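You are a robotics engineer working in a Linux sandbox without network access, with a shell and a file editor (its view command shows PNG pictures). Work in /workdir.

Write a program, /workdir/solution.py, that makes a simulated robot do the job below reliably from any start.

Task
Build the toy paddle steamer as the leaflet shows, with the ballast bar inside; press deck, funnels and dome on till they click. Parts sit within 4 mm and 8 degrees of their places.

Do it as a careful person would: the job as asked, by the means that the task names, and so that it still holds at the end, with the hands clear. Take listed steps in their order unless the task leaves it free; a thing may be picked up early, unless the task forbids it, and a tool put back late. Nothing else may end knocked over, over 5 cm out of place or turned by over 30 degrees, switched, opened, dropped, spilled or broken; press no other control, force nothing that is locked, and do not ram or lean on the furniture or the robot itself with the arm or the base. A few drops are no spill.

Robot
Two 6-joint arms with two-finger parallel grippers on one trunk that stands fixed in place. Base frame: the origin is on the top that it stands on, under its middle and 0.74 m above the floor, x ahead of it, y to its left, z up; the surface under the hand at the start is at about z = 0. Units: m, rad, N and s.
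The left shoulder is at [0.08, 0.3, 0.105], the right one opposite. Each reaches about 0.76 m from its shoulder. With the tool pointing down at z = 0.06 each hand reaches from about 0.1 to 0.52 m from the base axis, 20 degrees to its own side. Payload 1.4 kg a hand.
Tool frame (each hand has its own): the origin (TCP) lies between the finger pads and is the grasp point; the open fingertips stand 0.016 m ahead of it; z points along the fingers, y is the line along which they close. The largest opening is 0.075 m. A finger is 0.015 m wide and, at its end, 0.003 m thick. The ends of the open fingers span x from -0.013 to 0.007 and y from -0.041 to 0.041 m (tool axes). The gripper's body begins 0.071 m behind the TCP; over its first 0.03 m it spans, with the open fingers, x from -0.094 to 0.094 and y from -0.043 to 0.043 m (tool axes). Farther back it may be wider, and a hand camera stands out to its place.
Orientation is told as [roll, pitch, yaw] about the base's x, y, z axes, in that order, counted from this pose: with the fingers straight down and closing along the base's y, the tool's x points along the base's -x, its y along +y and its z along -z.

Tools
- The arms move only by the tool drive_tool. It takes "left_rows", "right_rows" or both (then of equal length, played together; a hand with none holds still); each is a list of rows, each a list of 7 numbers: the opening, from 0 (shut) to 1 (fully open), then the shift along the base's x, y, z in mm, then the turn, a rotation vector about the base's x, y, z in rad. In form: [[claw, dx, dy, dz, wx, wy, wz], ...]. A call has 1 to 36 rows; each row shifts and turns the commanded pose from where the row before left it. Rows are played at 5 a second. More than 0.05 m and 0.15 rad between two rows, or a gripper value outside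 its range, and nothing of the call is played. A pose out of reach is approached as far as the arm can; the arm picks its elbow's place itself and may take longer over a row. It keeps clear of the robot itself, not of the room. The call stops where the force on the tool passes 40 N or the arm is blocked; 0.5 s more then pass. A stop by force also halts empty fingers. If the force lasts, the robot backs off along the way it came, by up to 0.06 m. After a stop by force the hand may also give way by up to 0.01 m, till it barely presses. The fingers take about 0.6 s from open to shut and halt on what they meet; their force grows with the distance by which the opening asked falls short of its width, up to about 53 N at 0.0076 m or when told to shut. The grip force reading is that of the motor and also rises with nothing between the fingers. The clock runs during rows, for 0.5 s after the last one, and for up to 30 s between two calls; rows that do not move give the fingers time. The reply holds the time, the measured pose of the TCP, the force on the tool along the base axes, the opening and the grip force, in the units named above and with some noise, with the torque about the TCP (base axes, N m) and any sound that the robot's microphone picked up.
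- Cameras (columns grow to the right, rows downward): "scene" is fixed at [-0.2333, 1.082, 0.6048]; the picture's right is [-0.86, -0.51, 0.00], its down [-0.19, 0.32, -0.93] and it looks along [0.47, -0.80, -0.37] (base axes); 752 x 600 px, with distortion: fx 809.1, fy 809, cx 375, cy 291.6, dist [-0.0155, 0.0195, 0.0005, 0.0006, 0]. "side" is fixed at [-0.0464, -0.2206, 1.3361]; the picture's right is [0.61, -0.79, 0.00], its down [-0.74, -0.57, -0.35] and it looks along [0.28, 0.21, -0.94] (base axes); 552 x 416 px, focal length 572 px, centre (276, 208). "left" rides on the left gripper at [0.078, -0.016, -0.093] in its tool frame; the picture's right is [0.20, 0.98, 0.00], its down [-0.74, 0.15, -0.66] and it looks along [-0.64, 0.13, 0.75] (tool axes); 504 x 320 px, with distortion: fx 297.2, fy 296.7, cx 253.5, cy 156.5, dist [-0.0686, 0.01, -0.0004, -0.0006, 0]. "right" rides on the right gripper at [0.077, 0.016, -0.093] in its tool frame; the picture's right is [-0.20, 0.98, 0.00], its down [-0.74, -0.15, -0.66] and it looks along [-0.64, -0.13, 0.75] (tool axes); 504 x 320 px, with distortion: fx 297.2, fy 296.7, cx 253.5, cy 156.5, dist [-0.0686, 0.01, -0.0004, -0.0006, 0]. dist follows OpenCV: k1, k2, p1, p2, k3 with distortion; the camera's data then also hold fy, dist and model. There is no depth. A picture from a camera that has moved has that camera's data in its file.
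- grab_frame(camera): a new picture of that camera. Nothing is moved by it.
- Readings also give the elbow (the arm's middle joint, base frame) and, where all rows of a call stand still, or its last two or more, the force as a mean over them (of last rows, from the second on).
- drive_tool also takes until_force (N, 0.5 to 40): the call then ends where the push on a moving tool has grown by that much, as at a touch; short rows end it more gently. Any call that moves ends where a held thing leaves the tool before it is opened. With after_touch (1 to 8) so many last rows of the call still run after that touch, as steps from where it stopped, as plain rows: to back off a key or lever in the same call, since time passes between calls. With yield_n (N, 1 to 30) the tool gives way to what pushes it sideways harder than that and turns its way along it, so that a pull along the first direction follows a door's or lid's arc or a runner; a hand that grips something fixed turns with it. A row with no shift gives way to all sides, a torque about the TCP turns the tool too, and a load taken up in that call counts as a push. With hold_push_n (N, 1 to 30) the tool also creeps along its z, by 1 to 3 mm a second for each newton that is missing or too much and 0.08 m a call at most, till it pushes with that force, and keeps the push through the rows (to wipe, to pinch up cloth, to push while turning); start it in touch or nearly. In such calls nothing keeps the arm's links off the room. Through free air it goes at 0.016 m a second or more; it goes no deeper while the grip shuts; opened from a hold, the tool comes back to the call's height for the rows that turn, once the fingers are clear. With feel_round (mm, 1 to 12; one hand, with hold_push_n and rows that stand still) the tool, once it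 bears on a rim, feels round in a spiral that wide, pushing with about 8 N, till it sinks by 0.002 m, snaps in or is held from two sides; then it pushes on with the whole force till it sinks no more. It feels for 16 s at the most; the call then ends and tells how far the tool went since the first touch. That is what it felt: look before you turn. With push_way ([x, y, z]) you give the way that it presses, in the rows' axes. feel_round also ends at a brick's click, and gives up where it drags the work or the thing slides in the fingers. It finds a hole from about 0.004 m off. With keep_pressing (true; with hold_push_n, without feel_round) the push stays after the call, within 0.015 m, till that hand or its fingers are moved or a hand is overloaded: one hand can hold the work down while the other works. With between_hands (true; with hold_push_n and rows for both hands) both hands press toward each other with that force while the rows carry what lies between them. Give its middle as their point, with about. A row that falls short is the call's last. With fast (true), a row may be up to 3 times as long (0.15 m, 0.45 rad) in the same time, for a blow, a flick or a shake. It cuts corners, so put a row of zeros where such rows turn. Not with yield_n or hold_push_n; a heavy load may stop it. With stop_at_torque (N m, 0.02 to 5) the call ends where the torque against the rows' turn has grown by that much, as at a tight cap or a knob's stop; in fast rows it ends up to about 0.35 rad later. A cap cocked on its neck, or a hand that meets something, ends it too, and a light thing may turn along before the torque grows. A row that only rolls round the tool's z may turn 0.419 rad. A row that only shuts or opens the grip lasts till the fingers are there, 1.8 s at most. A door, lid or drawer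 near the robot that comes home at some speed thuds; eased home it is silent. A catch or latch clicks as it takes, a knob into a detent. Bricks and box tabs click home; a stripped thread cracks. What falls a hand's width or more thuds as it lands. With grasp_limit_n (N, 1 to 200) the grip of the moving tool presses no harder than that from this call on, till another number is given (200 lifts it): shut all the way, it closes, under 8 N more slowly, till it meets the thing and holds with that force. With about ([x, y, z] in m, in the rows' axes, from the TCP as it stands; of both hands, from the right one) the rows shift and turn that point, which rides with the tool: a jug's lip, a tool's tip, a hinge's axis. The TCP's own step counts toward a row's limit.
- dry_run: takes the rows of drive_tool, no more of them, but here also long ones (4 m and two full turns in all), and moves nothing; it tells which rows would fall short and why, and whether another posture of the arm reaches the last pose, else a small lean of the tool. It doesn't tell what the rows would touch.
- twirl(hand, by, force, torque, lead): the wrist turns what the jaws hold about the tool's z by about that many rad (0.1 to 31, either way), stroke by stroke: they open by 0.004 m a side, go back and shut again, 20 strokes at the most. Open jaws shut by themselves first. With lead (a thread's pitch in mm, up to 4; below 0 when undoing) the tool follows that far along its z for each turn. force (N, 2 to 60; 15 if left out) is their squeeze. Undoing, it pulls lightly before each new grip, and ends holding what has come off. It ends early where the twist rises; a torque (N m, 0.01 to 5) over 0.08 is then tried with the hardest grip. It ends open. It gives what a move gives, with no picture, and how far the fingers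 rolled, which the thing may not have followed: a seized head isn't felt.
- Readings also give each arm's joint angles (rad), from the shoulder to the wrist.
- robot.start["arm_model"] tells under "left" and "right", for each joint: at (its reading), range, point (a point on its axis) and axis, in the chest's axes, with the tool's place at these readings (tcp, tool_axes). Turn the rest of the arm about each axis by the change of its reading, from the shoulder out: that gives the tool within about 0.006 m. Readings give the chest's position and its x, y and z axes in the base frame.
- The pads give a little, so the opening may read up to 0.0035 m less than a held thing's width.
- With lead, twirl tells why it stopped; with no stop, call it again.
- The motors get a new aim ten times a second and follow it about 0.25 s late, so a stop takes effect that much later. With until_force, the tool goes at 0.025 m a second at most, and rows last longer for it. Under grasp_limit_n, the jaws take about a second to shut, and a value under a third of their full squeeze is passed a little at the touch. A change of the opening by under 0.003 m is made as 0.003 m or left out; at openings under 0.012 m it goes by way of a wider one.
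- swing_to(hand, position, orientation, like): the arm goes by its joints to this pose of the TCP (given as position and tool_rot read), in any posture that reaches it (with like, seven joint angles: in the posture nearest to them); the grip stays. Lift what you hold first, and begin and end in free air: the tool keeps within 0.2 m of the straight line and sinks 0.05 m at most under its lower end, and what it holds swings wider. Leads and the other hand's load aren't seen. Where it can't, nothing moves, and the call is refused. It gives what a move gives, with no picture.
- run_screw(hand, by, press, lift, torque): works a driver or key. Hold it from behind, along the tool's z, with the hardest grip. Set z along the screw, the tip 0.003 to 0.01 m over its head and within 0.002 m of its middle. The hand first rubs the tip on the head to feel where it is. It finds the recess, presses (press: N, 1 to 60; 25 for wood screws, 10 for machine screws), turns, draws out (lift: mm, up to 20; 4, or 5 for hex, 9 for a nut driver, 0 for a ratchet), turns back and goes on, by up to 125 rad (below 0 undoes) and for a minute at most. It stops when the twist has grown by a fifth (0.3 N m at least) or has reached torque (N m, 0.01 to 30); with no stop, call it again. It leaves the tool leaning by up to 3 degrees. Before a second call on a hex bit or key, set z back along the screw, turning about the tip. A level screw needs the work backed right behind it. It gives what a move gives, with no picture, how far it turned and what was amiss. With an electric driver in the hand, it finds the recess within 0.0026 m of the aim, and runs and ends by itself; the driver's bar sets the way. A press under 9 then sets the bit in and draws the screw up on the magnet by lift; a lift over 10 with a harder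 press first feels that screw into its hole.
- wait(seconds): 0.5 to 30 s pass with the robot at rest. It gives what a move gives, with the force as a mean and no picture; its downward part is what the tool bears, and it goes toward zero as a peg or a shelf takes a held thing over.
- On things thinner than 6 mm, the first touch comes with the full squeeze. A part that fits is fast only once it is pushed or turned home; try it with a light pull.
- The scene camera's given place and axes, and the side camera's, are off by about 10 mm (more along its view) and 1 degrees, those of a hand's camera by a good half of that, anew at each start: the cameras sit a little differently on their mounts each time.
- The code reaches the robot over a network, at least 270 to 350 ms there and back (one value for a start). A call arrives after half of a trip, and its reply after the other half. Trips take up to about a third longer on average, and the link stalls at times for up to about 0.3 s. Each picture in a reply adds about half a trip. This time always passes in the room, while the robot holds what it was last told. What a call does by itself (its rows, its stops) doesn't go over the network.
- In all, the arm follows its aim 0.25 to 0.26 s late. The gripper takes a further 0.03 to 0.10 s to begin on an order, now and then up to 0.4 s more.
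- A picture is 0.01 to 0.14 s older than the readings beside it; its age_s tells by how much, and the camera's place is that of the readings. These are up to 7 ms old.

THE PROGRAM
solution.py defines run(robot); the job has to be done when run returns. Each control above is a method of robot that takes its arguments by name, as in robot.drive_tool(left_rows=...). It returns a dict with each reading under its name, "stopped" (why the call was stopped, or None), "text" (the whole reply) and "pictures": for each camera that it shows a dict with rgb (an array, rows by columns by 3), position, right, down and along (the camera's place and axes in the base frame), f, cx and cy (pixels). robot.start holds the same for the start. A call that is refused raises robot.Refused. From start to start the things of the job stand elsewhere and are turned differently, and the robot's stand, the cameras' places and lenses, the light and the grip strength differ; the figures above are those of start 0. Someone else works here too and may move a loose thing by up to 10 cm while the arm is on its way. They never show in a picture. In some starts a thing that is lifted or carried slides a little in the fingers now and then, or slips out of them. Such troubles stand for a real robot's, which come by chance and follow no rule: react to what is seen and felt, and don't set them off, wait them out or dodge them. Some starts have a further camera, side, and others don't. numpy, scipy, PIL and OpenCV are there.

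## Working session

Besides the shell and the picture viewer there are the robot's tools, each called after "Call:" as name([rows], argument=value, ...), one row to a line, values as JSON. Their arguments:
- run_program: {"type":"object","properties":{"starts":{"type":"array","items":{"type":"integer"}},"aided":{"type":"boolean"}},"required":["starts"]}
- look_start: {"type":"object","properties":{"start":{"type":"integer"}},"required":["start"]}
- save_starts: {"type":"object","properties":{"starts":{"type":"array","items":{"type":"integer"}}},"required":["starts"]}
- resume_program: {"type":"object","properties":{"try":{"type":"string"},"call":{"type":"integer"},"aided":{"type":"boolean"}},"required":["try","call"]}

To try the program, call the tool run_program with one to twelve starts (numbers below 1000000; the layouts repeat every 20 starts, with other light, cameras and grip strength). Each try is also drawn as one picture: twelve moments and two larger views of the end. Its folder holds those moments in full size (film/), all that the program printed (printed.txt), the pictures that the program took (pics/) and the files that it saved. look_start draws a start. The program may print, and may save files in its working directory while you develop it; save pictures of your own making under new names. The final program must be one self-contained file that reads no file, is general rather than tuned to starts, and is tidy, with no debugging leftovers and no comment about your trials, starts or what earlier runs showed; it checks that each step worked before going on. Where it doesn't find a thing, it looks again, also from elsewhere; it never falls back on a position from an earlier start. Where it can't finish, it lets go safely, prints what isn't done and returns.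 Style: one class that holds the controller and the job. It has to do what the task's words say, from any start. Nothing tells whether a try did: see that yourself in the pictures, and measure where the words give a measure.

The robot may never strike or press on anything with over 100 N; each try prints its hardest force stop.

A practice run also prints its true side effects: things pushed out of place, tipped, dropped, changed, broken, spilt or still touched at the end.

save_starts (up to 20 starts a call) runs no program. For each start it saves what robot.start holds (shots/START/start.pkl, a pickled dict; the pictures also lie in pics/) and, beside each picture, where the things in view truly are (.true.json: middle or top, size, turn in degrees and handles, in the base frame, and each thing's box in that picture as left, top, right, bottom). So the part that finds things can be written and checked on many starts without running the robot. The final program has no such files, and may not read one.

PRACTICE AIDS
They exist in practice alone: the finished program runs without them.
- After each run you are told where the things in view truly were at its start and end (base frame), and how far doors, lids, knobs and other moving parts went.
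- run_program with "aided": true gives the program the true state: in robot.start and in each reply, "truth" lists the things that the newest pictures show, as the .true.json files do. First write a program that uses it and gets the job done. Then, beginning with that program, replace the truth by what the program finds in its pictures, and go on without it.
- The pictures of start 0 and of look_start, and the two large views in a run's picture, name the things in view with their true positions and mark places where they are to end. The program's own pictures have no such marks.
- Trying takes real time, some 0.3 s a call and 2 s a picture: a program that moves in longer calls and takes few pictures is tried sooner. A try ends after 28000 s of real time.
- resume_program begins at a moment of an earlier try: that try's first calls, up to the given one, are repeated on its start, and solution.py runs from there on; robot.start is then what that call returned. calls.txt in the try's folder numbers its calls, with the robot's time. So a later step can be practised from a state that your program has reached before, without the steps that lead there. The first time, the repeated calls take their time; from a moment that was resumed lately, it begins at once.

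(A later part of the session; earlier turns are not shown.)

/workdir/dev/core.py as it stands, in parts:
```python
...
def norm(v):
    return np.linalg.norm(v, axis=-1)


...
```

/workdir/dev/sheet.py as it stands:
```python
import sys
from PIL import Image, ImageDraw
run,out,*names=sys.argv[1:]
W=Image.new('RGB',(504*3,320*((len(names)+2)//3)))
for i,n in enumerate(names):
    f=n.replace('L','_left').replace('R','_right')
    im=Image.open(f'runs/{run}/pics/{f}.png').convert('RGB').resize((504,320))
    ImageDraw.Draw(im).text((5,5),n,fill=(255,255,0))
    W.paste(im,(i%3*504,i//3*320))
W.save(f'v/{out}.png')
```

View /workdir/v/b214.png

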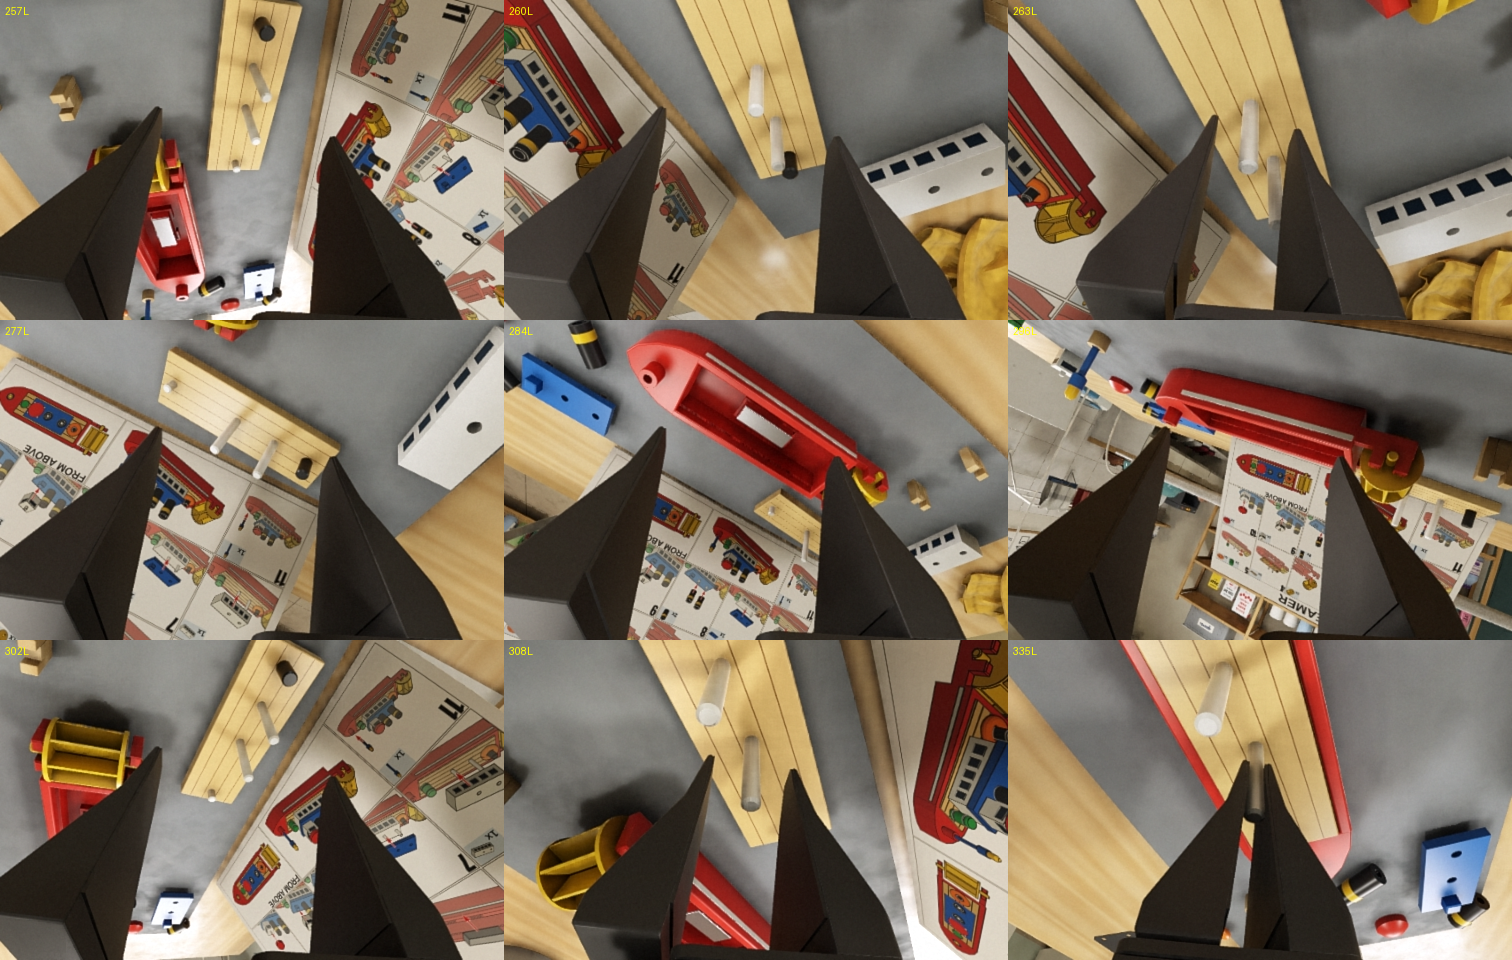

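Call:
run_program(starts=[220,221,222,223,224,225,226,227,228,229])

```text
start 220: the program ran to its end; ended at 1548 s after 790 calls; force stops 0; side effects: none; picture: runs/033_start220/film.png
truly, at the start (base frame, m): ballast bar middle [0.252, 0.201, 0.017], turned -133.0 degrees; paddle wheel middle [0.27, 0.279, 0.036], turned -90.0 degrees; toy cabin middle [0.376, 0.301, 0.023], turned -105.0 degrees; cabin roof middle [0.465, -0.12, 0.03], turned -90.0 degrees; toy wheelhouse middle [0.195, -0.141, 0.024], turned 127.0 degrees; toy lifebuoy middle [0.218, -0.215, 0.014], turned -42.0 degrees; toy barrel middle [0.424, -0.235, 0.022], turned 51.0 degrees; toy mast middle [0.275, -0.11, 0.049], turned -90.0 degrees; toy deck middle [0.465, 0.315, 0.04], turned -90.0 degrees; toy funnel middle [0.456, 0.179, 0.02], turned 143.0 degrees; toy funnel middle [0.433, 0.114, 0.02], turned 11.0 degrees; wheelhouse dome middle [0.513, -0.241, 0.018], turned 46.0 degrees; grey work board middle [0.365, 0.08, 0.02], turned -90.0 degrees; toy hull middle [0.345, 0.081, 0.037], turned -90.0 degrees; paddle steamer leaflet middle [0.615, 0.093, 0.133], turned -90.0 degrees; yellow t-shirt middle [0.324, 0.614, 0.032], its own corners (two of the hem, then the upper outer ends) [[0.235, 0.606, 0.002], [0.309, 0.619, 0.001], [0.368, 0.516, 0.001], [0.265, 0.69, 0.001]], the middle of its top edge [0.411, 0.591, 0.002], 22% lying open
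truly, at the end (base frame, m): ballast bar middle [0.343, 0.088, 0.023], turned -90.0 degrees; paddle wheel middle [0.342, 0.213, 0.043], turned 90.0 degrees; toy cabin middle [0.344, 0.084, 0.063], turned -90.0 degrees; cabin roof middle [0.344, 0.084, 0.088], turned -90.0 degrees; toy wheelhouse middle [0.344, 0.047, 0.105], turned 91.0 degrees; toy lifebuoy middle [0.344, 0.158, 0.054], turned -25.0 degrees; toy barrel middle [0.344, 0.015, 0.062], turned -9.0 degrees; toy mast middle [0.343, -0.029, 0.087], turned 61.0 degrees; toy deck middle [0.344, 0.089, 0.068], turned -90.0 degrees; toy funnel middle [0.344, 0.123, 0.108], turned 74.0 degrees; toy funnel middle [0.344, 0.083, 0.108], turned 150.0 degrees; wheelhouse dome middle [0.344, 0.047, 0.125], turned 167.0 degrees; yellow t-shirt middle [0.324, 0.614, 0.032], its own corners (two of the hem, then the upper outer ends) [[0.235, 0.606, 0.002], [0.309, 0.619, 0.001], [0.368, 0.516, 0.001], [0.265, 0.69, 0.001]], the middle of its top edge [0.411, 0.591, 0.002], 22% lying open; grey work board middle [0.365, 0.08, 0.02], turned -90.0 degrees; toy hull middle [0.344, 0.083, 0.037], turned -90.0 degrees
The steamer is built.

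start 221: the program ran to its end; ended at 1528 s after 734 calls; force stops 0; side effects: none; picture: runs/033_start221/film.png
truly, at the start (base frame, m): ballast bar middle [0.411, 0.377, 0.017], turned 155.0 degrees; paddle wheel middle [0.22, 0.329, 0.036], turned -90.0 degrees; toy cabin middle [0.189, 0.443, 0.023], turned 118.0 degrees; cabin roof middle [0.415, -0.07, 0.03], turned -90.0 degrees; toy wheelhouse middle [0.284, -0.193, 0.028], turned 83.0 degrees; toy lifebuoy middle [0.152, -0.229, 0.01], turned 20.0 degrees; toy barrel middle [0.342, -0.203, 0.022], turned 156.0 degrees; toy mast middle [0.225, -0.06, 0.049], turned -90.0 degrees; toy deck middle [0.454, 0.451, 0.04], turned 175.0 degrees; toy funnel middle [0.397, 0.026, 0.02], turned 37.0 degrees; toy funnel middle [0.437, 0.145, 0.02], turned -95.0 degrees; wheelhouse dome middle [0.461, -0.237, 0.016], turned 97.0 degrees; grey work board middle [0.315, 0.13, 0.02], turned -90.0 degrees; toy hull middle [0.295, 0.131, 0.037], turned -90.0 degrees; paddle steamer leaflet middle [0.573, 0.107, 0.133], turned -90.0 degrees; yellow t-shirt middle [0.274, 0.664, 0.032], its own corners (two of the hem, then the upper outer ends) [[0.185, 0.656, 0.002], [0.259, 0.669, 0.001], [0.318, 0.566, 0.001], [0.215, 0.74, 0.001]], the middle of its top edge [0.361, 0.641, 0.002], 22% lying open
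truly, at the end (base frame, m): ballast bar middle [0.295, 0.141, 0.023], turned 89.0 degrees; paddle wheel middle [0.297, 0.264, 0.043], turned 90.0 degrees; toy cabin middle [0.296, 0.135, 0.063], turned -91.0 degrees; cabin roof middle [0.296, 0.135, 0.088], turned -91.0 degrees; toy wheelhouse middle [0.296, 0.1, 0.105], turned -1.0 degrees; toy lifebuoy middle [0.296, 0.21, 0.054], turned 3.0 degrees; toy barrel middle [0.295, 0.067, 0.062], turned 5.0 degrees; toy mast middle [0.295, 0.023, 0.087], turned 60.0 degrees; toy deck middle [0.296, 0.141, 0.068], turned -91.0 degrees; toy funnel middle [0.296, 0.175, 0.108], turned -120.0 degrees; toy funnel middle [0.296, 0.135, 0.108], turned -127.0 degrees; wheelhouse dome middle [0.296, 0.1, 0.125], turned -102.0 degrees; yellow t-shirt middle [0.274, 0.664, 0.032], its own corners (two of the hem, then the upper outer ends) [[0.185, 0.656, 0.002], [0.259, 0.669, 0.001], [0.318, 0.566, 0.001], [0.215, 0.74, 0.001]], the middle of its top edge [0.361, 0.641, 0.002], 22% lying open; toy hull middle [0.296, 0.135, 0.037], turned -91.0 degrees; grey work board middle [0.315, 0.13, 0.02], turned -90.0 degrees
The steamer is built.

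start 222: the program ran to its end; ended at 1403 s after 753 calls; force stops 0; side effects: none; picture: runs/033_start222/film.png
truly, at the start (base frame, m): ballast bar middle [0.179, 0.142, 0.017], turned -93.0 degrees; paddle wheel middle [0.22, 0.229, 0.036], turned -90.0 degrees; toy cabin middle [0.295, 0.363, 0.023], turned 83.0 degrees; cabin roof middle [0.415, -0.17, 0.03], turned -90.0 degrees; toy wheelhouse middle [0.181, -0.259, 0.028], turned -105.0 degrees; toy lifebuoy middle [0.339, -0.333, 0.013], turned -91.0 degrees; toy barrel middle [0.45, -0.307, 0.022], turned -155.0 degrees; toy mast middle [0.225, -0.16, 0.049], turned -90.0 degrees; toy deck middle [0.395, 0.239, 0.04], turned 96.0 degrees; toy funnel middle [0.409, -0.031, 0.02], turned 7.0 degrees; toy funnel middle [0.282, -0.144, 0.02], turned -175.0 degrees; wheelhouse dome middle [0.256, -0.277, 0.018], turned 149.0 degrees; grey work board middle [0.315, 0.03, 0.02], turned -90.0 degrees; paddle steamer leaflet middle [0.565, 0.03, 0.133], turned -90.0 degrees; yellow t-shirt middle [0.274, 0.564, 0.032], its own corners (two of the hem, then the upper outer ends) [[0.185, 0.556, 0.002], [0.259, 0.569, 0.001], [0.318, 0.466, 0.001], [0.215, 0.64, 0.001]], the middle of its top edge [0.361, 0.541, 0.002], 22% lying open; toy hull middle [0.295, 0.031, 0.037], turned -90.0 degrees
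truly, at the end (base frame, m): ballast bar middle [0.294, 0.041, 0.023], turned -91.0 degrees; paddle wheel middle [0.295, 0.166, 0.043], turned 90.0 degrees; toy cabin middle [0.295, 0.036, 0.063], turned -90.0 degrees; cabin roof middle [0.295, 0.036, 0.088], turned -90.0 degrees; toy wheelhouse middle [0.295, 0.001, 0.105], turned 180.0 degrees; toy lifebuoy middle [0.295, 0.111, 0.054], turned 89.0 degrees; toy barrel middle [0.294, -0.033, 0.062], turned -110.0 degrees; toy mast middle [0.294, -0.077, 0.087], turned 59.0 degrees; toy deck middle [0.295, 0.041, 0.068], turned -90.0 degrees; toy funnel middle [0.295, 0.075, 0.108], turned -175.0 degrees; toy funnel middle [0.295, 0.035, 0.108], turned 176.0 degrees; wheelhouse dome middle [0.295, 0.001, 0.125], turned 179.0 degrees; yellow t-shirt middle [0.274, 0.564, 0.032], its own corners (two of the hem, then the upper outer ends) [[0.185, 0.556, 0.002], [0.259, 0.569, 0.001], [0.318, 0.466, 0.001], [0.215, 0.64, 0.001]], the middle of its top edge [0.361, 0.541, 0.002], 22% lying open
The steamer is built.

start 223: the program ran to its end; ended at 1628 s after 859 calls; force stops 0; side effects: none; picture: runs/033_start223/film.png
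truly, at the start (base frame, m): ballast bar middle [0.312, 0.344, 0.016], turned 25.0 degrees; paddle wheel middle [0.22, 0.179, 0.036], turned -90.0 degrees; toy cabin middle [0.315, 0.25, 0.023], turned -90.0 degrees; cabin roof middle [0.415, -0.22, 0.03], turned -90.0 degrees; toy wheelhouse middle [0.166, -0.291, 0.028], turned 31.0 degrees; toy lifebuoy middle [0.249, -0.385, 0.012], turned 143.0 degrees; toy barrel middle [0.162, -0.409, 0.01], turned 173.0 degrees; toy mast middle [0.225, -0.21, 0.049], turned -90.0 degrees; toy deck middle [0.415, 0.215, 0.04], turned -90.0 degrees; toy funnel middle [0.359, 0.009, 0.02], turned 88.0 degrees; toy funnel middle [0.403, 0.022, 0.02], turned -28.0 degrees; wheelhouse dome middle [0.471, -0.33, 0.016], turned 110.0 degrees; yellow t-shirt middle [0.274, 0.514, 0.032], its own corners (two of the hem, then the upper outer ends) [[0.185, 0.506, 0.002], [0.259, 0.519, 0.001], [0.318, 0.416, 0.001], [0.215, 0.59, 0.001]], the middle of its top edge [0.361, 0.491, 0.002], 22% lying open; toy hull middle [0.295, -0.019, 0.037], turned -90.0 degrees; grey work board middle [0.315, -0.02, 0.02], turned -90.0 degrees; paddle steamer leaflet middle [0.565, -0.02, 0.133], turned -90.0 degrees
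truly, at the end (base frame, m): ballast bar middle [0.288, -0.01, 0.023], turned -88.0 degrees; paddle wheel middle [0.287, 0.116, 0.043], turned -88.0 degrees; toy cabin middle [0.289, -0.014, 0.063], turned -88.0 degrees; cabin roof middle [0.288, -0.013, 0.088], turned -88.0 degrees; toy wheelhouse middle [0.29, -0.049, 0.105], turned 3.0 degrees; toy lifebuoy middle [0.287, 0.06, 0.054], turned -117.0 degrees; toy barrel middle [0.291, -0.083, 0.062], turned -9.0 degrees; toy mast middle [0.293, -0.127, 0.087], turned 150.0 degrees; toy deck middle [0.289, -0.009, 0.068], turned -88.0 degrees; toy funnel middle [0.288, 0.025, 0.108], turned -54.0 degrees; toy funnel middle [0.289, -0.015, 0.108], turned -54.0 degrees; wheelhouse dome middle [0.29, -0.049, 0.125], turned -140.0 degrees; yellow t-shirt middle [0.274, 0.514, 0.032], its own corners (two of the hem, then the upper outer ends) [[0.185, 0.506, 0.002], [0.259, 0.519, 0.001], [0.318, 0.416, 0.001], [0.215, 0.59, 0.001]], the middle of its top edge [0.361, 0.491, 0.002], 22% lying open
The steamer is built.

start 224: the program ran to its end; ended at 1427 s after 744 calls; force stops 0; side effects: none; picture: runs/033_start224/film.png
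truly, at the start (base frame, m): ballast bar middle [0.206, 0.197, 0.017], turned -105.0 degrees; paddle wheel middle [0.22, 0.279, 0.036], turned -90.0 degrees; toy cabin middle [0.275, 0.382, 0.023], turned 85.0 degrees; cabin roof middle [0.415, -0.12, 0.03], turned -90.0 degrees; toy wheelhouse middle [0.197, -0.247, 0.028], turned 178.0 degrees; toy lifebuoy middle [0.258, -0.295, 0.01], turned -159.0 degrees; toy barrel middle [0.151, -0.232, 0.013], turned 31.0 degrees; toy mast middle [0.225, -0.11, 0.049], turned -90.0 degrees; toy deck middle [0.415, 0.315, 0.04], turned -90.0 degrees; toy funnel middle [0.371, -0.208, 0.02], turned -144.0 degrees; toy funnel middle [0.387, -0.03, 0.02], turned -161.0 degrees; wheelhouse dome middle [0.474, -0.262, 0.015], turned 51.0 degrees; paddle steamer leaflet middle [0.569, 0.191, 0.133], turned -91.0 degrees; grey work board middle [0.315, 0.08, 0.02], turned -90.0 degrees; toy hull middle [0.295, 0.081, 0.037], turned -90.0 degrees; yellow t-shirt middle [0.274, 0.614, 0.032], its own corners (two of the hem, then the upper outer ends) [[0.185, 0.606, 0.002], [0.259, 0.619, 0.001], [0.318, 0.516, 0.001], [0.215, 0.69, 0.001]], the middle of its top edge [0.361, 0.591, 0.002], 22% lying open
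truly, at the end (base frame, m): ballast bar middle [0.3, 0.093, 0.023], turned -92.0 degrees; paddle wheel middle [0.304, 0.217, 0.043], turned -91.0 degrees; toy cabin middle [0.299, 0.088, 0.063], turned -91.0 degrees; cabin roof middle [0.3, 0.088, 0.088], turned -91.0 degrees; toy wheelhouse middle [0.299, 0.052, 0.105], turned 179.0 degrees; toy lifebuoy middle [0.302, 0.162, 0.054], turned -75.0 degrees; toy barrel middle [0.298, 0.019, 0.062], turned -12.0 degrees; toy mast middle [0.297, -0.025, 0.087], turned -76.0 degrees; toy deck middle [0.3, 0.093, 0.068], turned -91.0 degrees; toy funnel middle [0.3, 0.087, 0.108], turned -119.0 degrees; toy funnel middle [0.301, 0.127, 0.108], turned 168.0 degrees; wheelhouse dome middle [0.299, 0.052, 0.125], turned 154.0 degrees; yellow t-shirt middle [0.274, 0.614, 0.032], its own corners (two of the hem, then the upper outer ends) [[0.185, 0.606, 0.002], [0.259, 0.619, 0.001], [0.318, 0.516, 0.001], [0.215, 0.69, 0.001]], the middle of its top edge [0.361, 0.591, 0.002], 22% lying open; paddle steamer leaflet middle [0.569, 0.191, 0.133], turned -91.0 degrees; toy hull middle [0.3, 0.087, 0.037], turned -91.0 degrees; grey work board middle [0.315, 0.08, 0.02], turned -90.0 degrees
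Mishap: the ballast bar is not where it was
The steamer is built.

start 225: the program ran to its end; ended at 1307 s after 668 calls; force stops 0; side effects: none; picture: runs/033_start225/film.png
truly, at the start (base frame, m): ballast bar middle [0.282, 0.226, 0.017], turned -25.0 degrees; paddle wheel middle [0.27, 0.129, 0.036], turned -90.0 degrees; toy cabin middle [0.225, -0.006, 0.023], turned -73.0 degrees; cabin roof middle [0.465, -0.27, 0.03], turned -90.0 degrees; toy wheelhouse middle [0.414, -0.409, 0.028], turned -169.0 degrees; toy lifebuoy middle [0.256, -0.405, 0.014], turned 149.0 degrees; toy barrel middle [0.293, -0.347, 0.022], turned 74.0 degrees; toy mast middle [0.275, -0.26, 0.049], turned -90.0 degrees; toy deck middle [0.427, 0.205, 0.04], turned -14.0 degrees; toy funnel middle [0.447, -0.185, 0.02], turned -99.0 degrees; toy funnel middle [0.392, -0.271, 0.02], turned -178.0 degrees; wheelhouse dome middle [0.349, -0.403, 0.018], turned -122.0 degrees; yellow t-shirt middle [0.324, 0.464, 0.032], its own corners (two of the hem, then the upper outer ends) [[0.235, 0.456, 0.002], [0.309, 0.469, 0.001], [0.368, 0.366, 0.001], [0.265, 0.54, 0.001]], the middle of its top edge [0.411, 0.441, 0.002], 22% lying open; toy hull middle [0.345, -0.069, 0.037], turned -90.0 degrees; grey work board middle [0.365, -0.07, 0.02], turned -90.0 degrees; paddle steamer leaflet middle [0.615, -0.07, 0.133], turned -90.0 degrees
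truly, at the end (base frame, m): ballast bar middle [0.343, -0.06, 0.023], turned -90.0 degrees; paddle wheel middle [0.341, 0.064, 0.043], turned -89.0 degrees; toy cabin middle [0.343, -0.065, 0.063], turned -90.0 degrees; cabin roof middle [0.344, -0.065, 0.088], turned -89.0 degrees; toy wheelhouse middle [0.344, -0.101, 0.105], turned -90.0 degrees; toy lifebuoy middle [0.342, 0.009, 0.054], turned -60.0 degrees; toy barrel middle [0.344, -0.134, 0.062], turned -170.0 degrees; toy mast middle [0.344, -0.178, 0.087], turned 76.0 degrees; toy deck middle [0.343, -0.06, 0.068], turned -89.0 degrees; toy funnel middle [0.343, -0.026, 0.108], turned -165.0 degrees; toy funnel middle [0.343, -0.066, 0.108], turned -64.0 degrees; wheelhouse dome middle [0.344, -0.101, 0.125], turned -76.0 degrees; yellow t-shirt middle [0.324, 0.464, 0.032], its own corners (two of the hem, then the upper outer ends) [[0.235, 0.456, 0.002], [0.309, 0.469, 0.001], [0.368, 0.366, 0.001], [0.265, 0.54, 0.001]], the middle of its top edge [0.411, 0.441, 0.002], 22% lying open; toy hull middle [0.343, -0.066, 0.037], turned -89.0 degrees
The steamer is built.

start 226: the program ran to its end; ended at 1477 s after 762 calls; force stops 0; side effects: none; picture: runs/033_start226/film.png
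truly, at the start (base frame, m): ballast bar middle [0.423, 0.18, 0.017], turned 98.0 degrees; paddle wheel middle [0.22, 0.179, 0.036], turned -90.0 degrees; toy cabin middle [0.148, 0.295, 0.02], turned 99.0 degrees; cabin roof middle [0.415, -0.22, 0.03], turned -90.0 degrees; toy wheelhouse middle [0.434, -0.403, 0.023], turned -104.0 degrees; toy lifebuoy middle [0.179, -0.354, 0.014], turned -147.0 degrees; toy barrel middle [0.176, 0.066, 0.022], turned -75.0 degrees; toy mast middle [0.225, -0.21, 0.049], turned -90.0 degrees; toy deck middle [0.332, 0.279, 0.04], turned 112.0 degrees; toy funnel middle [0.369, 0.073, 0.02], turned 53.0 degrees; toy funnel middle [0.364, -0.104, 0.02], turned -97.0 degrees; wheelhouse dome middle [0.322, -0.376, 0.018], turned 167.0 degrees; yellow t-shirt middle [0.274, 0.514, 0.032], its own corners (two of the hem, then the upper outer ends) [[0.185, 0.506, 0.002], [0.259, 0.519, 0.001], [0.318, 0.416, 0.001], [0.215, 0.59, 0.001]], the middle of its top edge [0.361, 0.491, 0.002], 22% lying open; toy hull middle [0.295, -0.019, 0.037], turned -90.0 degrees; grey work board middle [0.315, -0.02, 0.02], turned -90.0 degrees; paddle steamer leaflet middle [0.565, -0.02, 0.133], turned -90.0 degrees
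truly, at the end (base frame, m): ballast bar middle [0.289, -0.009, 0.023], turned 91.0 degrees; paddle wheel middle [0.289, 0.115, 0.043], turned -89.0 degrees; toy cabin middle [0.289, -0.015, 0.063], turned -89.0 degrees; cabin roof middle [0.29, -0.015, 0.088], turned -88.0 degrees; toy wheelhouse middle [0.291, -0.051, 0.105], turned 92.0 degrees; toy lifebuoy middle [0.289, 0.059, 0.054], turned -28.0 degrees; toy barrel middle [0.29, -0.084, 0.062], turned -30.0 degrees; toy mast middle [0.292, -0.128, 0.087], turned 151.0 degrees; toy deck middle [0.289, -0.01, 0.068], turned -89.0 degrees; toy funnel middle [0.289, -0.016, 0.108], turned -88.0 degrees; toy funnel middle [0.289, 0.024, 0.108], turned -74.0 degrees; wheelhouse dome middle [0.291, -0.051, 0.125], turned 169.0 degrees; yellow t-shirt middle [0.274, 0.514, 0.032], its own corners (two of the hem, then the upper outer ends) [[0.185, 0.506, 0.002], [0.259, 0.519, 0.001], [0.318, 0.416, 0.001], [0.215, 0.59, 0.001]], the middle of its top edge [0.361, 0.491, 0.002], 22% lying open
The steamer is built.

start 227: the program ran to its end; ended at 1367 s after 717 calls; force stops 0; side effects: none; picture: runs/033_start227/film.png
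truly, at the start (base frame, m): ballast bar middle [0.195, 0.387, 0.01], turned 99.0 degrees; paddle wheel middle [0.27, 0.229, 0.036], turned -90.0 degrees; toy cabin middle [0.474, 0.26, 0.023], turned 99.0 degrees; cabin roof middle [0.465, -0.17, 0.03], turned -90.0 degrees; toy wheelhouse middle [0.195, -0.179, 0.023], turned -169.0 degrees; toy lifebuoy middle [0.379, -0.338, 0.011], turned -13.0 degrees; toy barrel middle [0.292, -0.299, 0.022], turned 124.0 degrees; toy mast middle [0.275, -0.16, 0.049], turned -90.0 degrees; toy deck middle [0.201, 0.096, 0.038], turned -46.0 degrees; toy funnel middle [0.464, -0.02, 0.02], turned 169.0 degrees; toy funnel middle [0.334, -0.264, 0.02], turned -63.0 degrees; wheelhouse dome middle [0.503, -0.298, 0.018], turned 5.0 degrees; grey work board middle [0.365, 0.03, 0.02], turned -90.0 degrees; yellow t-shirt middle [0.324, 0.564, 0.032], its own corners (two of the hem, then the upper outer ends) [[0.235, 0.556, 0.002], [0.309, 0.569, 0.001], [0.368, 0.466, 0.001], [0.265, 0.64, 0.001]], the middle of its top edge [0.411, 0.541, 0.002], 22% lying open; toy hull middle [0.345, 0.031, 0.037], turned -90.0 degrees; paddle steamer leaflet middle [0.624, -0.035, 0.133], turned -90.0 degrees
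truly, at the end (base frame, m): ballast bar middle [0.343, 0.041, 0.023], turned 89.0 degrees; paddle wheel middle [0.343, 0.165, 0.043], turned -90.0 degrees; toy cabin middle [0.343, 0.036, 0.063], turned -90.0 degrees; cabin roof middle [0.344, 0.036, 0.088], turned -90.0 degrees; toy wheelhouse middle [0.344, 0.0, 0.105], turned 179.0 degrees; toy lifebuoy middle [0.343, 0.11, 0.054], turned 120.0 degrees; toy barrel middle [0.343, -0.033, 0.062], turned -102.0 degrees; toy mast middle [0.343, -0.077, 0.087], turned -105.0 degrees; toy deck middle [0.344, 0.041, 0.068], turned -90.0 degrees; toy funnel middle [0.344, 0.075, 0.108], turned -150.0 degrees; toy funnel middle [0.344, 0.035, 0.108], turned 169.0 degrees; wheelhouse dome middle [0.344, 0.0, 0.125], turned 34.0 degrees; yellow t-shirt middle [0.324, 0.564, 0.032], its own corners (two of the hem, then the upper outer ends) [[0.235, 0.556, 0.002], [0.309, 0.569, 0.001], [0.368, 0.466, 0.001], [0.265, 0.64, 0.001]], the middle of its top edge [0.411, 0.541, 0.002], 22% lying open
The steamer is built.

start 228: the program ran to its end; ended at 1458 s after 746 calls; force stops 0; side effects: none; picture: runs/033_start228/film.png
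truly, at the start (base frame, m): ballast bar middle [0.216, 0.323, 0.017], turned -69.0 degrees; paddle wheel middle [0.22, 0.179, 0.036], turned -90.0 degrees; toy cabin middle [0.324, 0.224, 0.023], turned 107.0 degrees; cabin roof middle [0.415, -0.22, 0.03], turned -90.0 degrees; toy wheelhouse middle [0.349, -0.361, 0.028], turned 158.0 degrees; toy lifebuoy middle [0.212, -0.375, 0.014], turned 59.0 degrees; toy barrel middle [0.258, -0.262, 0.022], turned -54.0 degrees; toy mast middle [0.225, -0.21, 0.049], turned -90.0 degrees; toy deck middle [0.434, 0.312, 0.04], turned -98.0 degrees; toy funnel middle [0.425, -0.034, 0.02], turned -172.0 degrees; toy funnel middle [0.416, -0.116, 0.02], turned -23.0 degrees; wheelhouse dome middle [0.426, -0.386, 0.016], turned -156.0 degrees; yellow t-shirt middle [0.274, 0.514, 0.032], its own corners (two of the hem, then the upper outer ends) [[0.185, 0.506, 0.002], [0.259, 0.519, 0.001], [0.318, 0.416, 0.001], [0.215, 0.59, 0.001]], the middle of its top edge [0.361, 0.491, 0.002], 22% lying open; toy hull middle [0.295, -0.019, 0.037], turned -90.0 degrees; paddle steamer leaflet middle [0.57, -0.039, 0.133], turned -90.0 degrees; grey work board middle [0.315, -0.02, 0.02], turned -90.0 degrees
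truly, at the end (base frame, m): ballast bar middle [0.293, -0.011, 0.023], turned 90.0 degrees; paddle wheel middle [0.292, 0.113, 0.043], turned -90.0 degrees; toy cabin middle [0.293, -0.016, 0.063], turned -90.0 degrees; cabin roof middle [0.294, -0.017, 0.088], turned -89.0 degrees; toy wheelhouse middle [0.295, -0.053, 0.105], turned -179.0 degrees; toy lifebuoy middle [0.293, 0.058, 0.054], turned -15.0 degrees; toy barrel middle [0.293, -0.086, 0.062], turned -68.0 degrees; toy mast middle [0.294, -0.13, 0.087], turned 150.0 degrees; toy deck middle [0.293, -0.012, 0.068], turned -90.0 degrees; toy funnel middle [0.293, 0.022, 0.108], turned 55.0 degrees; toy funnel middle [0.293, -0.018, 0.108], turned -38.0 degrees; wheelhouse dome middle [0.295, -0.053, 0.125], turned 12.0 degrees; yellow t-shirt middle [0.274, 0.514, 0.032], its own corners (two of the hem, then the upper outer ends) [[0.185, 0.506, 0.002], [0.259, 0.519, 0.001], [0.318, 0.416, 0.001], [0.215, 0.59, 0.001]], the middle of its top edge [0.361, 0.491, 0.002], 22% lying open
The steamer is built.

start 229: the program ran to its end; ended at 1575 s after 813 calls; force stops 0; side effects: none; picture: runs/033_start229/film.png
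truly, at the start (base frame, m): ballast bar middle [0.232, 0.13, 0.017], turned 19.0 degrees; paddle wheel middle [0.27, 0.229, 0.036], turned -90.0 degrees; toy cabin middle [0.311, 0.341, 0.023], turned 51.0 degrees; cabin roof middle [0.465, -0.17, 0.03], turned -90.0 degrees; toy wheelhouse middle [0.533, -0.33, 0.024], turned 38.0 degrees; toy lifebuoy middle [0.207, -0.339, 0.01], turned 18.0 degrees; toy barrel middle [0.232, -0.226, 0.022], turned -141.0 degrees; toy mast middle [0.275, -0.16, 0.049], turned -90.0 degrees; toy deck middle [0.438, 0.258, 0.04], turned 81.0 degrees; toy funnel middle [0.555, -0.227, 0.011], turned 103.0 degrees; toy funnel middle [0.454, -0.018, 0.02], turned -133.0 degrees; wheelhouse dome middle [0.285, -0.281, 0.018], turned -32.0 degrees; grey work board middle [0.365, 0.03, 0.02], turned -90.0 degrees; yellow t-shirt middle [0.324, 0.564, 0.032], its own corners (two of the hem, then the upper outer ends) [[0.235, 0.556, 0.002], [0.309, 0.569, 0.001], [0.368, 0.466, 0.001], [0.265, 0.64, 0.001]], the middle of its top edge [0.411, 0.541, 0.002], 22% lying open; toy hull middle [0.345, 0.031, 0.037], turned -90.0 degrees; paddle steamer leaflet middle [0.615, 0.03, 0.133], turned -90.0 degrees
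truly, at the end (base frame, m): ballast bar middle [0.344, 0.039, 0.023], turned 89.0 degrees; paddle wheel middle [0.343, 0.164, 0.043], turned -90.0 degrees; toy cabin middle [0.344, 0.035, 0.063], turned -91.0 degrees; cabin roof middle [0.344, 0.035, 0.088], turned -89.0 degrees; toy wheelhouse middle [0.345, -0.001, 0.105], turned 91.0 degrees; toy lifebuoy middle [0.344, 0.109, 0.054], turned 140.0 degrees; toy barrel middle [0.343, -0.034, 0.062], turned -36.0 degrees; toy mast middle [0.344, -0.078, 0.087], turned 90.0 degrees; toy deck middle [0.344, 0.04, 0.068], turned -90.0 degrees; toy funnel middle [0.344, 0.034, 0.108], turned -77.0 degrees; toy funnel middle [0.344, 0.074, 0.108], turned -177.0 degrees; wheelhouse dome middle [0.345, -0.001, 0.125], turned 11.0 degrees; yellow t-shirt middle [0.324, 0.564, 0.032], its own corners (two of the hem, then the upper outer ends) [[0.235, 0.556, 0.002], [0.309, 0.569, 0.001], [0.368, 0.466, 0.001], [0.265, 0.64, 0.001]], the middle of its top edge [0.411, 0.541, 0.002], 22% lying open
Mishap: the rear funnel has shifted in the fingers
Mishap: the rear funnel cannot be put down the way it is held
Mishap: the dome is not where it was
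The steamer is built.
```

```bash
cd /workdir && python - <<'E'
import numpy as np
names='bar wheel cabin roof house buoy barrel mast deck f1 f2 dome'.split()
seat=dict(bar=(5,23),wheel=(129,43),cabin=(0,63),roof=(0,88),house=(-36,105),buoy=(75,54),barrel=(-69,62),mast=(-112,87),deck=(5,68),f1=(39,108),f2=(-1,108),dome=(-36,125))
E={220:(-90,[343,88,23,342,213,43,344,84,63,344,84,88,344,47,105,344,158,54,344,15,62,343,-29,87,344,89,68,344,123,108,344,83,108,344,47,125]),
221:(-91,[295,141,23,297,264,43,296,135,63,296,135,88,296,100,105,296,210,54,295,67,62,295,23,87,296,141,68,296,175,108,296,135,108,296,100,125]),
222:(-90,[294,41,23,295,166,43,295,36,63,295,36,88,295,1,105,295,111,54,294,-33,62,294,-77,87,295,41,68,295,75,108,295,35,108,295,1,125]),
223:(-88,[288,-10,23,287,116,43,289,-14,63,288,-13,88,290,-49,105,287,60,54,291,-83,62,293,-127,87,289,-9,68,288,25,108,289,-15,108,290,-49,125]),
224:(-91,[300,93,23,304,217,43,299,88,63,300,88,88,299,52,105,302,162,54,298,19,62,297,-25,87,300,93,68,301,127,108,300,87,108,299,52,125]),
225:(-89,[343,-60,23,341,64,43,343,-65,63,344,-65,88,344,-101,105,342,9,54,344,-134,62,344,-178,87,343,-60,68,343,-26,108,343,-66,108,344,-101,125]),
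226:(-89,[289,-9,23,289,115,43,289,-15,63,290,-15,88,291,-51,105,289,59,54,290,-84,62,292,-128,87,289,-10,68,289,24,108,289,-16,108,291,-51,125]),
227:(-90,[343,41,23,343,165,43,343,36,63,344,36,88,344,0,105,343,110,54,343,-33,62,343,-77,87,344,41,68,344,75,108,344,35,108,344,0,125]),
228:(-90,[293,-11,23,292,113,43,293,-16,63,294,-17,88,295,-53,105,293,58,54,293,-86,62,294,-130,87,293,-12,68,293,22,108,293,-18,108,295,-53,125]),
229:(-90,[344,39,23,343,164,43,344,35,63,344,35,88,345,-1,105,344,109,54,343,-34,62,344,-78,87,344,40,68,344,74,108,344,34,108,345,-1,125])}
for s,(a,v) in E.items():
    P=np.array(v,float).reshape(-1,3); S=np.array([[0,*seat[n]] for n in names],float)
    t=np.radians(a+90); R=np.array([[np.cos(t),-np.sin(t),0],[np.sin(t),np.cos(t),0],[0,0,1]])
    d=(P-P[8])@R-(S-S[8]); e=np.linalg.norm(d,axis=1)
    print(s,'worst',names[e.argmax()],round(e.max(),1),'mm; worst height error',np.abs(P[:,2]-S[:,2]).max())
E
grep -l -i "leant" runs/033_*/* 2>/dev/null; for s in 221 229; do ls runs/033_start$s/pics | grep png | tail -5 | sed 's/.png//; s/_left/L/; s/_right/R/' | tr '\n' ' '; echo; done; python dev/sheet.py 033_start229 e229 $(ls runs/033_start229/pics | grep png | tail -6 | sed 's/.png//; s/_left/L/; s/_right/R/')
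```

```text
220 worst wheel 2.0 mm; worst height error 0.0
221 worst buoy 1.6 mm; worst height error 0.0
222 worst mast 1.4 mm; worst height error 0.0
223 worst wheel 2.6 mm; worst height error 0.0
224 worst wheel 1.8 mm; worst height error 0.0
225 worst mast 1.5 mm; worst height error 0.0
226 worst wheel 2.4 mm; worst height error 0.0
227 worst buoy 1.4 mm; worst height error 0.0
228 worst house 2.0 mm; worst height error 0.0
229 worst bar 1.0 mm; worst height error 0.0
777L 780L 783L 787R 791R 
854R 857R 861L 865R 869L 
```

View /workdir/v/e229.png

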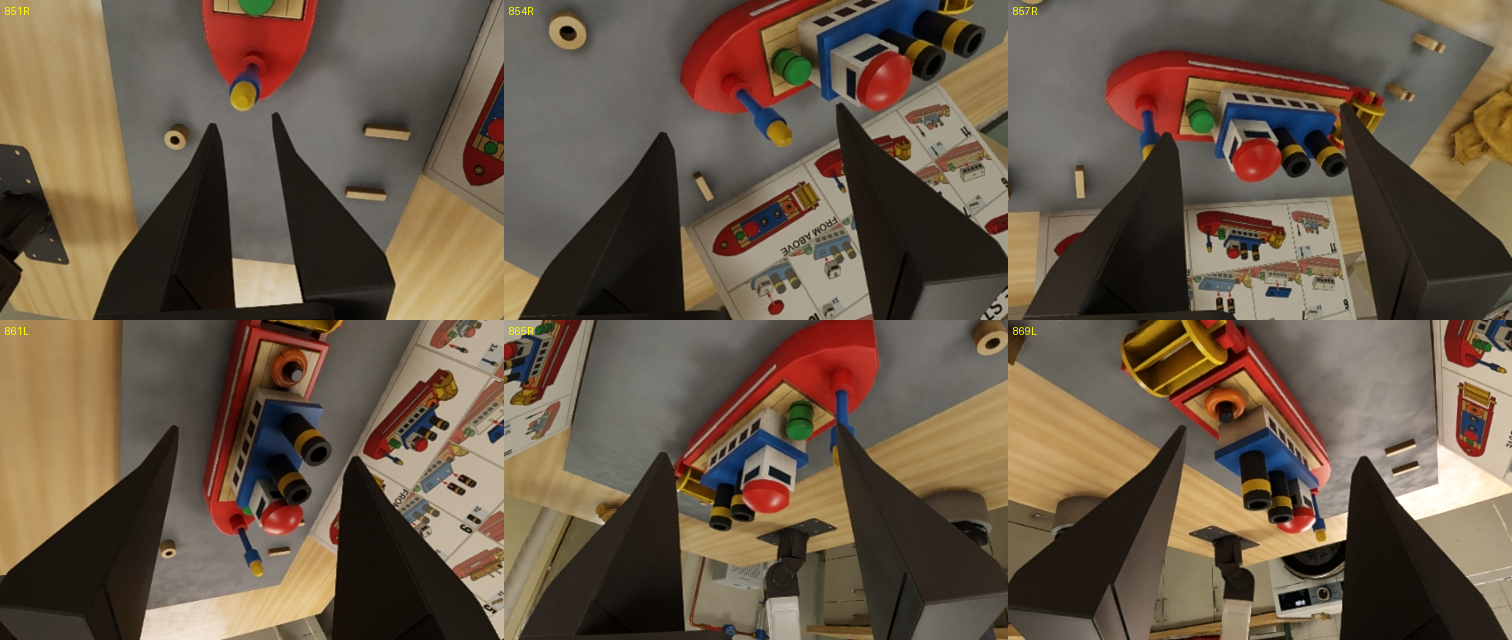

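```bash
cd /workdir && grep -H leant runs/*/calls.txt | cut -c1-200 | tail -8; echo ---; awk 'NF>4 {print FILENAME": "$0}' runs/032_*/calls.txt runs/033_*/calls.txt | cut -c1-220 | head; echo ---; cmp solution.py runs/033_start229/solution.py && cmp solution.py runs/032_start210/solution.py && echo same; python dev/tidy.py; grep -n -i -E "open\(|pickle|truth\b|sys\.|os\.|imwrite|\.save|start [0-9]|todo|debug" solution.py | head; grep -n -E "^class |^def run|^import|^from|print\(" solution.py; for s in 224 229; do ls runs/033_start$s/pics | grep png | sed 's/.png//; s/_left/L/; s/_right/R/' | tr '\n' ' '; echo; done
```

```text
---
---
same
unused def run
unused def __init__
attrs never read {'members'}
undefined set()
2296 lines; longest 116 ; >115: 1
['SteamerBuilder']
['print(f"Mishap: {trouble}")', 'print(f"Giving up: {trouble}")', 'print("Not on, or not heard to click: " + ", ".join(left) if left else "The steamer is built.")']
1703:        """How much nearer the hand may come to the robot itself, by its readings as well as in truth."""
9:import re
10:from contextlib import suppress
11:from functools import lru_cache
12:from itertools import product
13:from types import SimpleNamespace as Record
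15:import cv2
16:import numpy as np
17:from scipy.linalg import block_diag
18:from scipy.spatial import ConvexHull, cKDTree
19:from scipy.spatial.transform import Rotation
1076:class SteamerBuilder:
2274:                print(f"Mishap: {trouble}")
2283:            print(f"Giving up: {trouble}")
2291:        print("Not on, or not heard to click: " + ", ".join(left) if left else "The steamer is built.")
2294:def run(robot):
000L 000R 000_scene 000_side 005L 008L 011L 015R 018R 021R 026L 029L 034L 038R 042R 045R 050L 052L 055L 057L 060L 064R 066R 069R 071R 073R 079L 083L 086L 092L 095L 099L 104R 107R 112L 115L 119L 122L 125L 133L 136L 150L 155L 159L 163L 166L 169L 173L 178L 183L 187L 188L 191L 194L 199L 203L 207L 211L 214L 217L 220L 224L 231L 233L 249L 255L 258L 263R 266R 269R 272R 280R 284R 287R 292R 298R 302R 306R 309R 313R 319R 322R 328R 333R 335R 339R 343R 347R 350R 355L 358L 361L 364L 372L 374L 376L 383L 387L 389L 394L 398L 402L 406L 410R 413R 417R 420R 428R 433R 435R 440R 445R 449R 452R 455R 458R 463L 466L 474L 478L 484L 489L 492L 497L 500L 504L 507L 510L 516L 518L 522L 524L 527L 531L 534L 537L 543L 547L 551R 554R 557R 560R 569R 576R 581R 586R 588R 593R 597R 601R 603R 605R 610R 614R 616R 621R 623R 626R 630R 634R 640R 645R 648R 651R 655R 658R 664R 668R 672R 678R 682R 685R 688R 691R 694R 697R 706R 709R 713R 716R 725R 728R 731R 734R 737R 740R 746R 752R 756R 759R 763R 767R 771R 775R 778R 782L 786R 789R 794L 796L 799L 
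000L 000R 000_scene 000_side 005L 008L 011L 015R 018R 021R 026L 029L 033L 037R 041R 045R 049L 051L 054L 056L 058L 063R 065R 068R 070R 072R 078L 082L 086L 089L 095L 098L 114L 119L 123L 126L 130L 133L 136L 143L 145L 153L 159L 160L 165L 169L 172L 176L 181L 186L 189L 192L 195L 199L 202L 212L 214L 231L 238L 241L 245R 249R 252R 255R 262R 268R 273R 277R 283R 287R 291R 295R 298R 301R 304R 310R 313R 316R 322R 326R 331R 334R 338L 341L 344L 347L 355L 362L 369L 372L 376L 380L 384L 389R 392R 395R 398R 410R 412R 414R 425R 427R 433R 438R 442R 445R 448R 451R 456L 459L 471L 478L 485L 491L 494L 500R 504R 507R 510R 516R 519R 522R 525R 529R 531R 533R 535R 537R 540L 550L 554L 557L 560L 568L 572L 576L 579L 582L 587L 593L 596L 600R 603R 606R 609R 618R 622R 626R 630R 634R 640R 644R 648R 651R 654R 657R 669R 673R 679R 685R 690R 694R 698R 702R 705R 708R 711R 714R 719R 723R 726L 728L 730L 732L 734L 737R 739R 741R 743R 745R 749R 753R 757L 761R 765L 769R 772R 775R 778R 781R 790R 792R 794R 797R 801R 809R 812R 815R 818R 821R 824R 831R 840R 844R 847R 851R 854R 857R 861L 865R 869L 
```

```bash
cd /workdir && sed -n 1,40p solution.py
```

```text
"""Builds the toy paddle steamer with two arms and their hand cameras.

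Every part is known by a small solid model.  The models are matched to the pictures of the
hand cameras, and one Kalman filter holds both the poses of the parts and the errors of the
arms' readings.  For each part a planner picks the hand and the grasp, with a stop on the work
board if the part has to be turned over or round.  The part is lined up over its place by sight,
lowered into it, pressed if it has to click, and looked at again before the next one is taken.
"""
import re
from contextlib import suppress
from functools import lru_cache
from itertools import product
from types import SimpleNamespace as Record

import cv2
import numpy as np
from scipy.linalg import block_diag
from scipy.spatial import ConvexHull, cKDTree
from scipy.spatial.transform import Rotation

X, Y, Z = 0, 1, 2
MM = 0.001
HALF, QUARTER = np.pi, np.pi / 2
DOWN = np.array([0, 0, -1.0])


# ---------------------------------------------------------------------------------------------
# Rigid motions: 4 x 4 matrices, singly or in stacks
# ---------------------------------------------------------------------------------------------

def norm(v):
    return np.linalg.norm(v, axis=-1)


def unit(v):
    return v / (norm(v)[..., None] + 1e-12)


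def ramp(value, low, high):
    return np.clip((value - low) / (high - low), 0, 1)
```

```bash
cd /workdir && cat dev/lean.py | head -40; grep -r -l -i "leant" runs dev 2>/dev/null | head -20; python dev/sheet.py 033_start229 m229 510R 516R 519R 522R 525R 529R 554L 557L 560L
```

```text
from lk import *
import re,glob
np.set_printoptions(precision=0,suppress=True,linewidth=170)
for f in sorted(glob.glob('../runs/0[23]*/log.txt')):
    run=f.split('/')[2];txt=open(f).read()
    if run<'023':continue
    ms=list(re.finditer(r"!! (\d+) .*the (left|right) ([a-z ]+) leant on ([a-z ]+), up to (\d+)",txt))
    if not ms:continue
    C={c[0]:c for c in pickle.load(open(f.replace('log.txt','calls.pkl'),'rb'))}
    for m in ms[:3]:
        n=int(m[1]);hand=m[2];q=np.delete(C[n][3][hand+'_joint angles'],2);T=forward(SIDES[hand],q)
        ctx=re.findall(r'> (\w+ [a-z ]*)',txt[:m.start()])[-1]
        print(run[:3],run[9:],n,hand,m[3],m[4],m[5],ctx,'tcp',T[:3,3]*1000,'wrist',point_of(T,[-0.044,0,-0.1655])*1000,'rear',point_of(T,[-0.094,0,-0.075])*1000,'cam',point_of(T,[.078,0,-.093])*1000,'q',np.round(q,2).tolist(),'F',np.array(C[n][3][hand+'_force']))
runs/008_start27/shots.pkl
runs/029_start131/snap/look_486.pkl
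runs/023_start72/log.txt
runs/023_start72/calls.pkl
runs/025_start92/log.txt
runs/025_start92/calls.pkl
runs/029_start126/log.txt
runs/029_start126/calls.pkl
runs/017_start27/snap/start.pkl
runs/030_start152/log.txt
runs/030_start152/calls.pkl
runs/031_start171/log.txt
runs/031_start171/calls.pkl
runs/031_start166/log.txt
runs/031_start166/calls.pkl
runs/023_start79/log.txt
runs/023_start79/calls.pkl
runs/021_start40/log.txt
runs/021_start40/calls.pkl
runs/021_start52/log.txt
```

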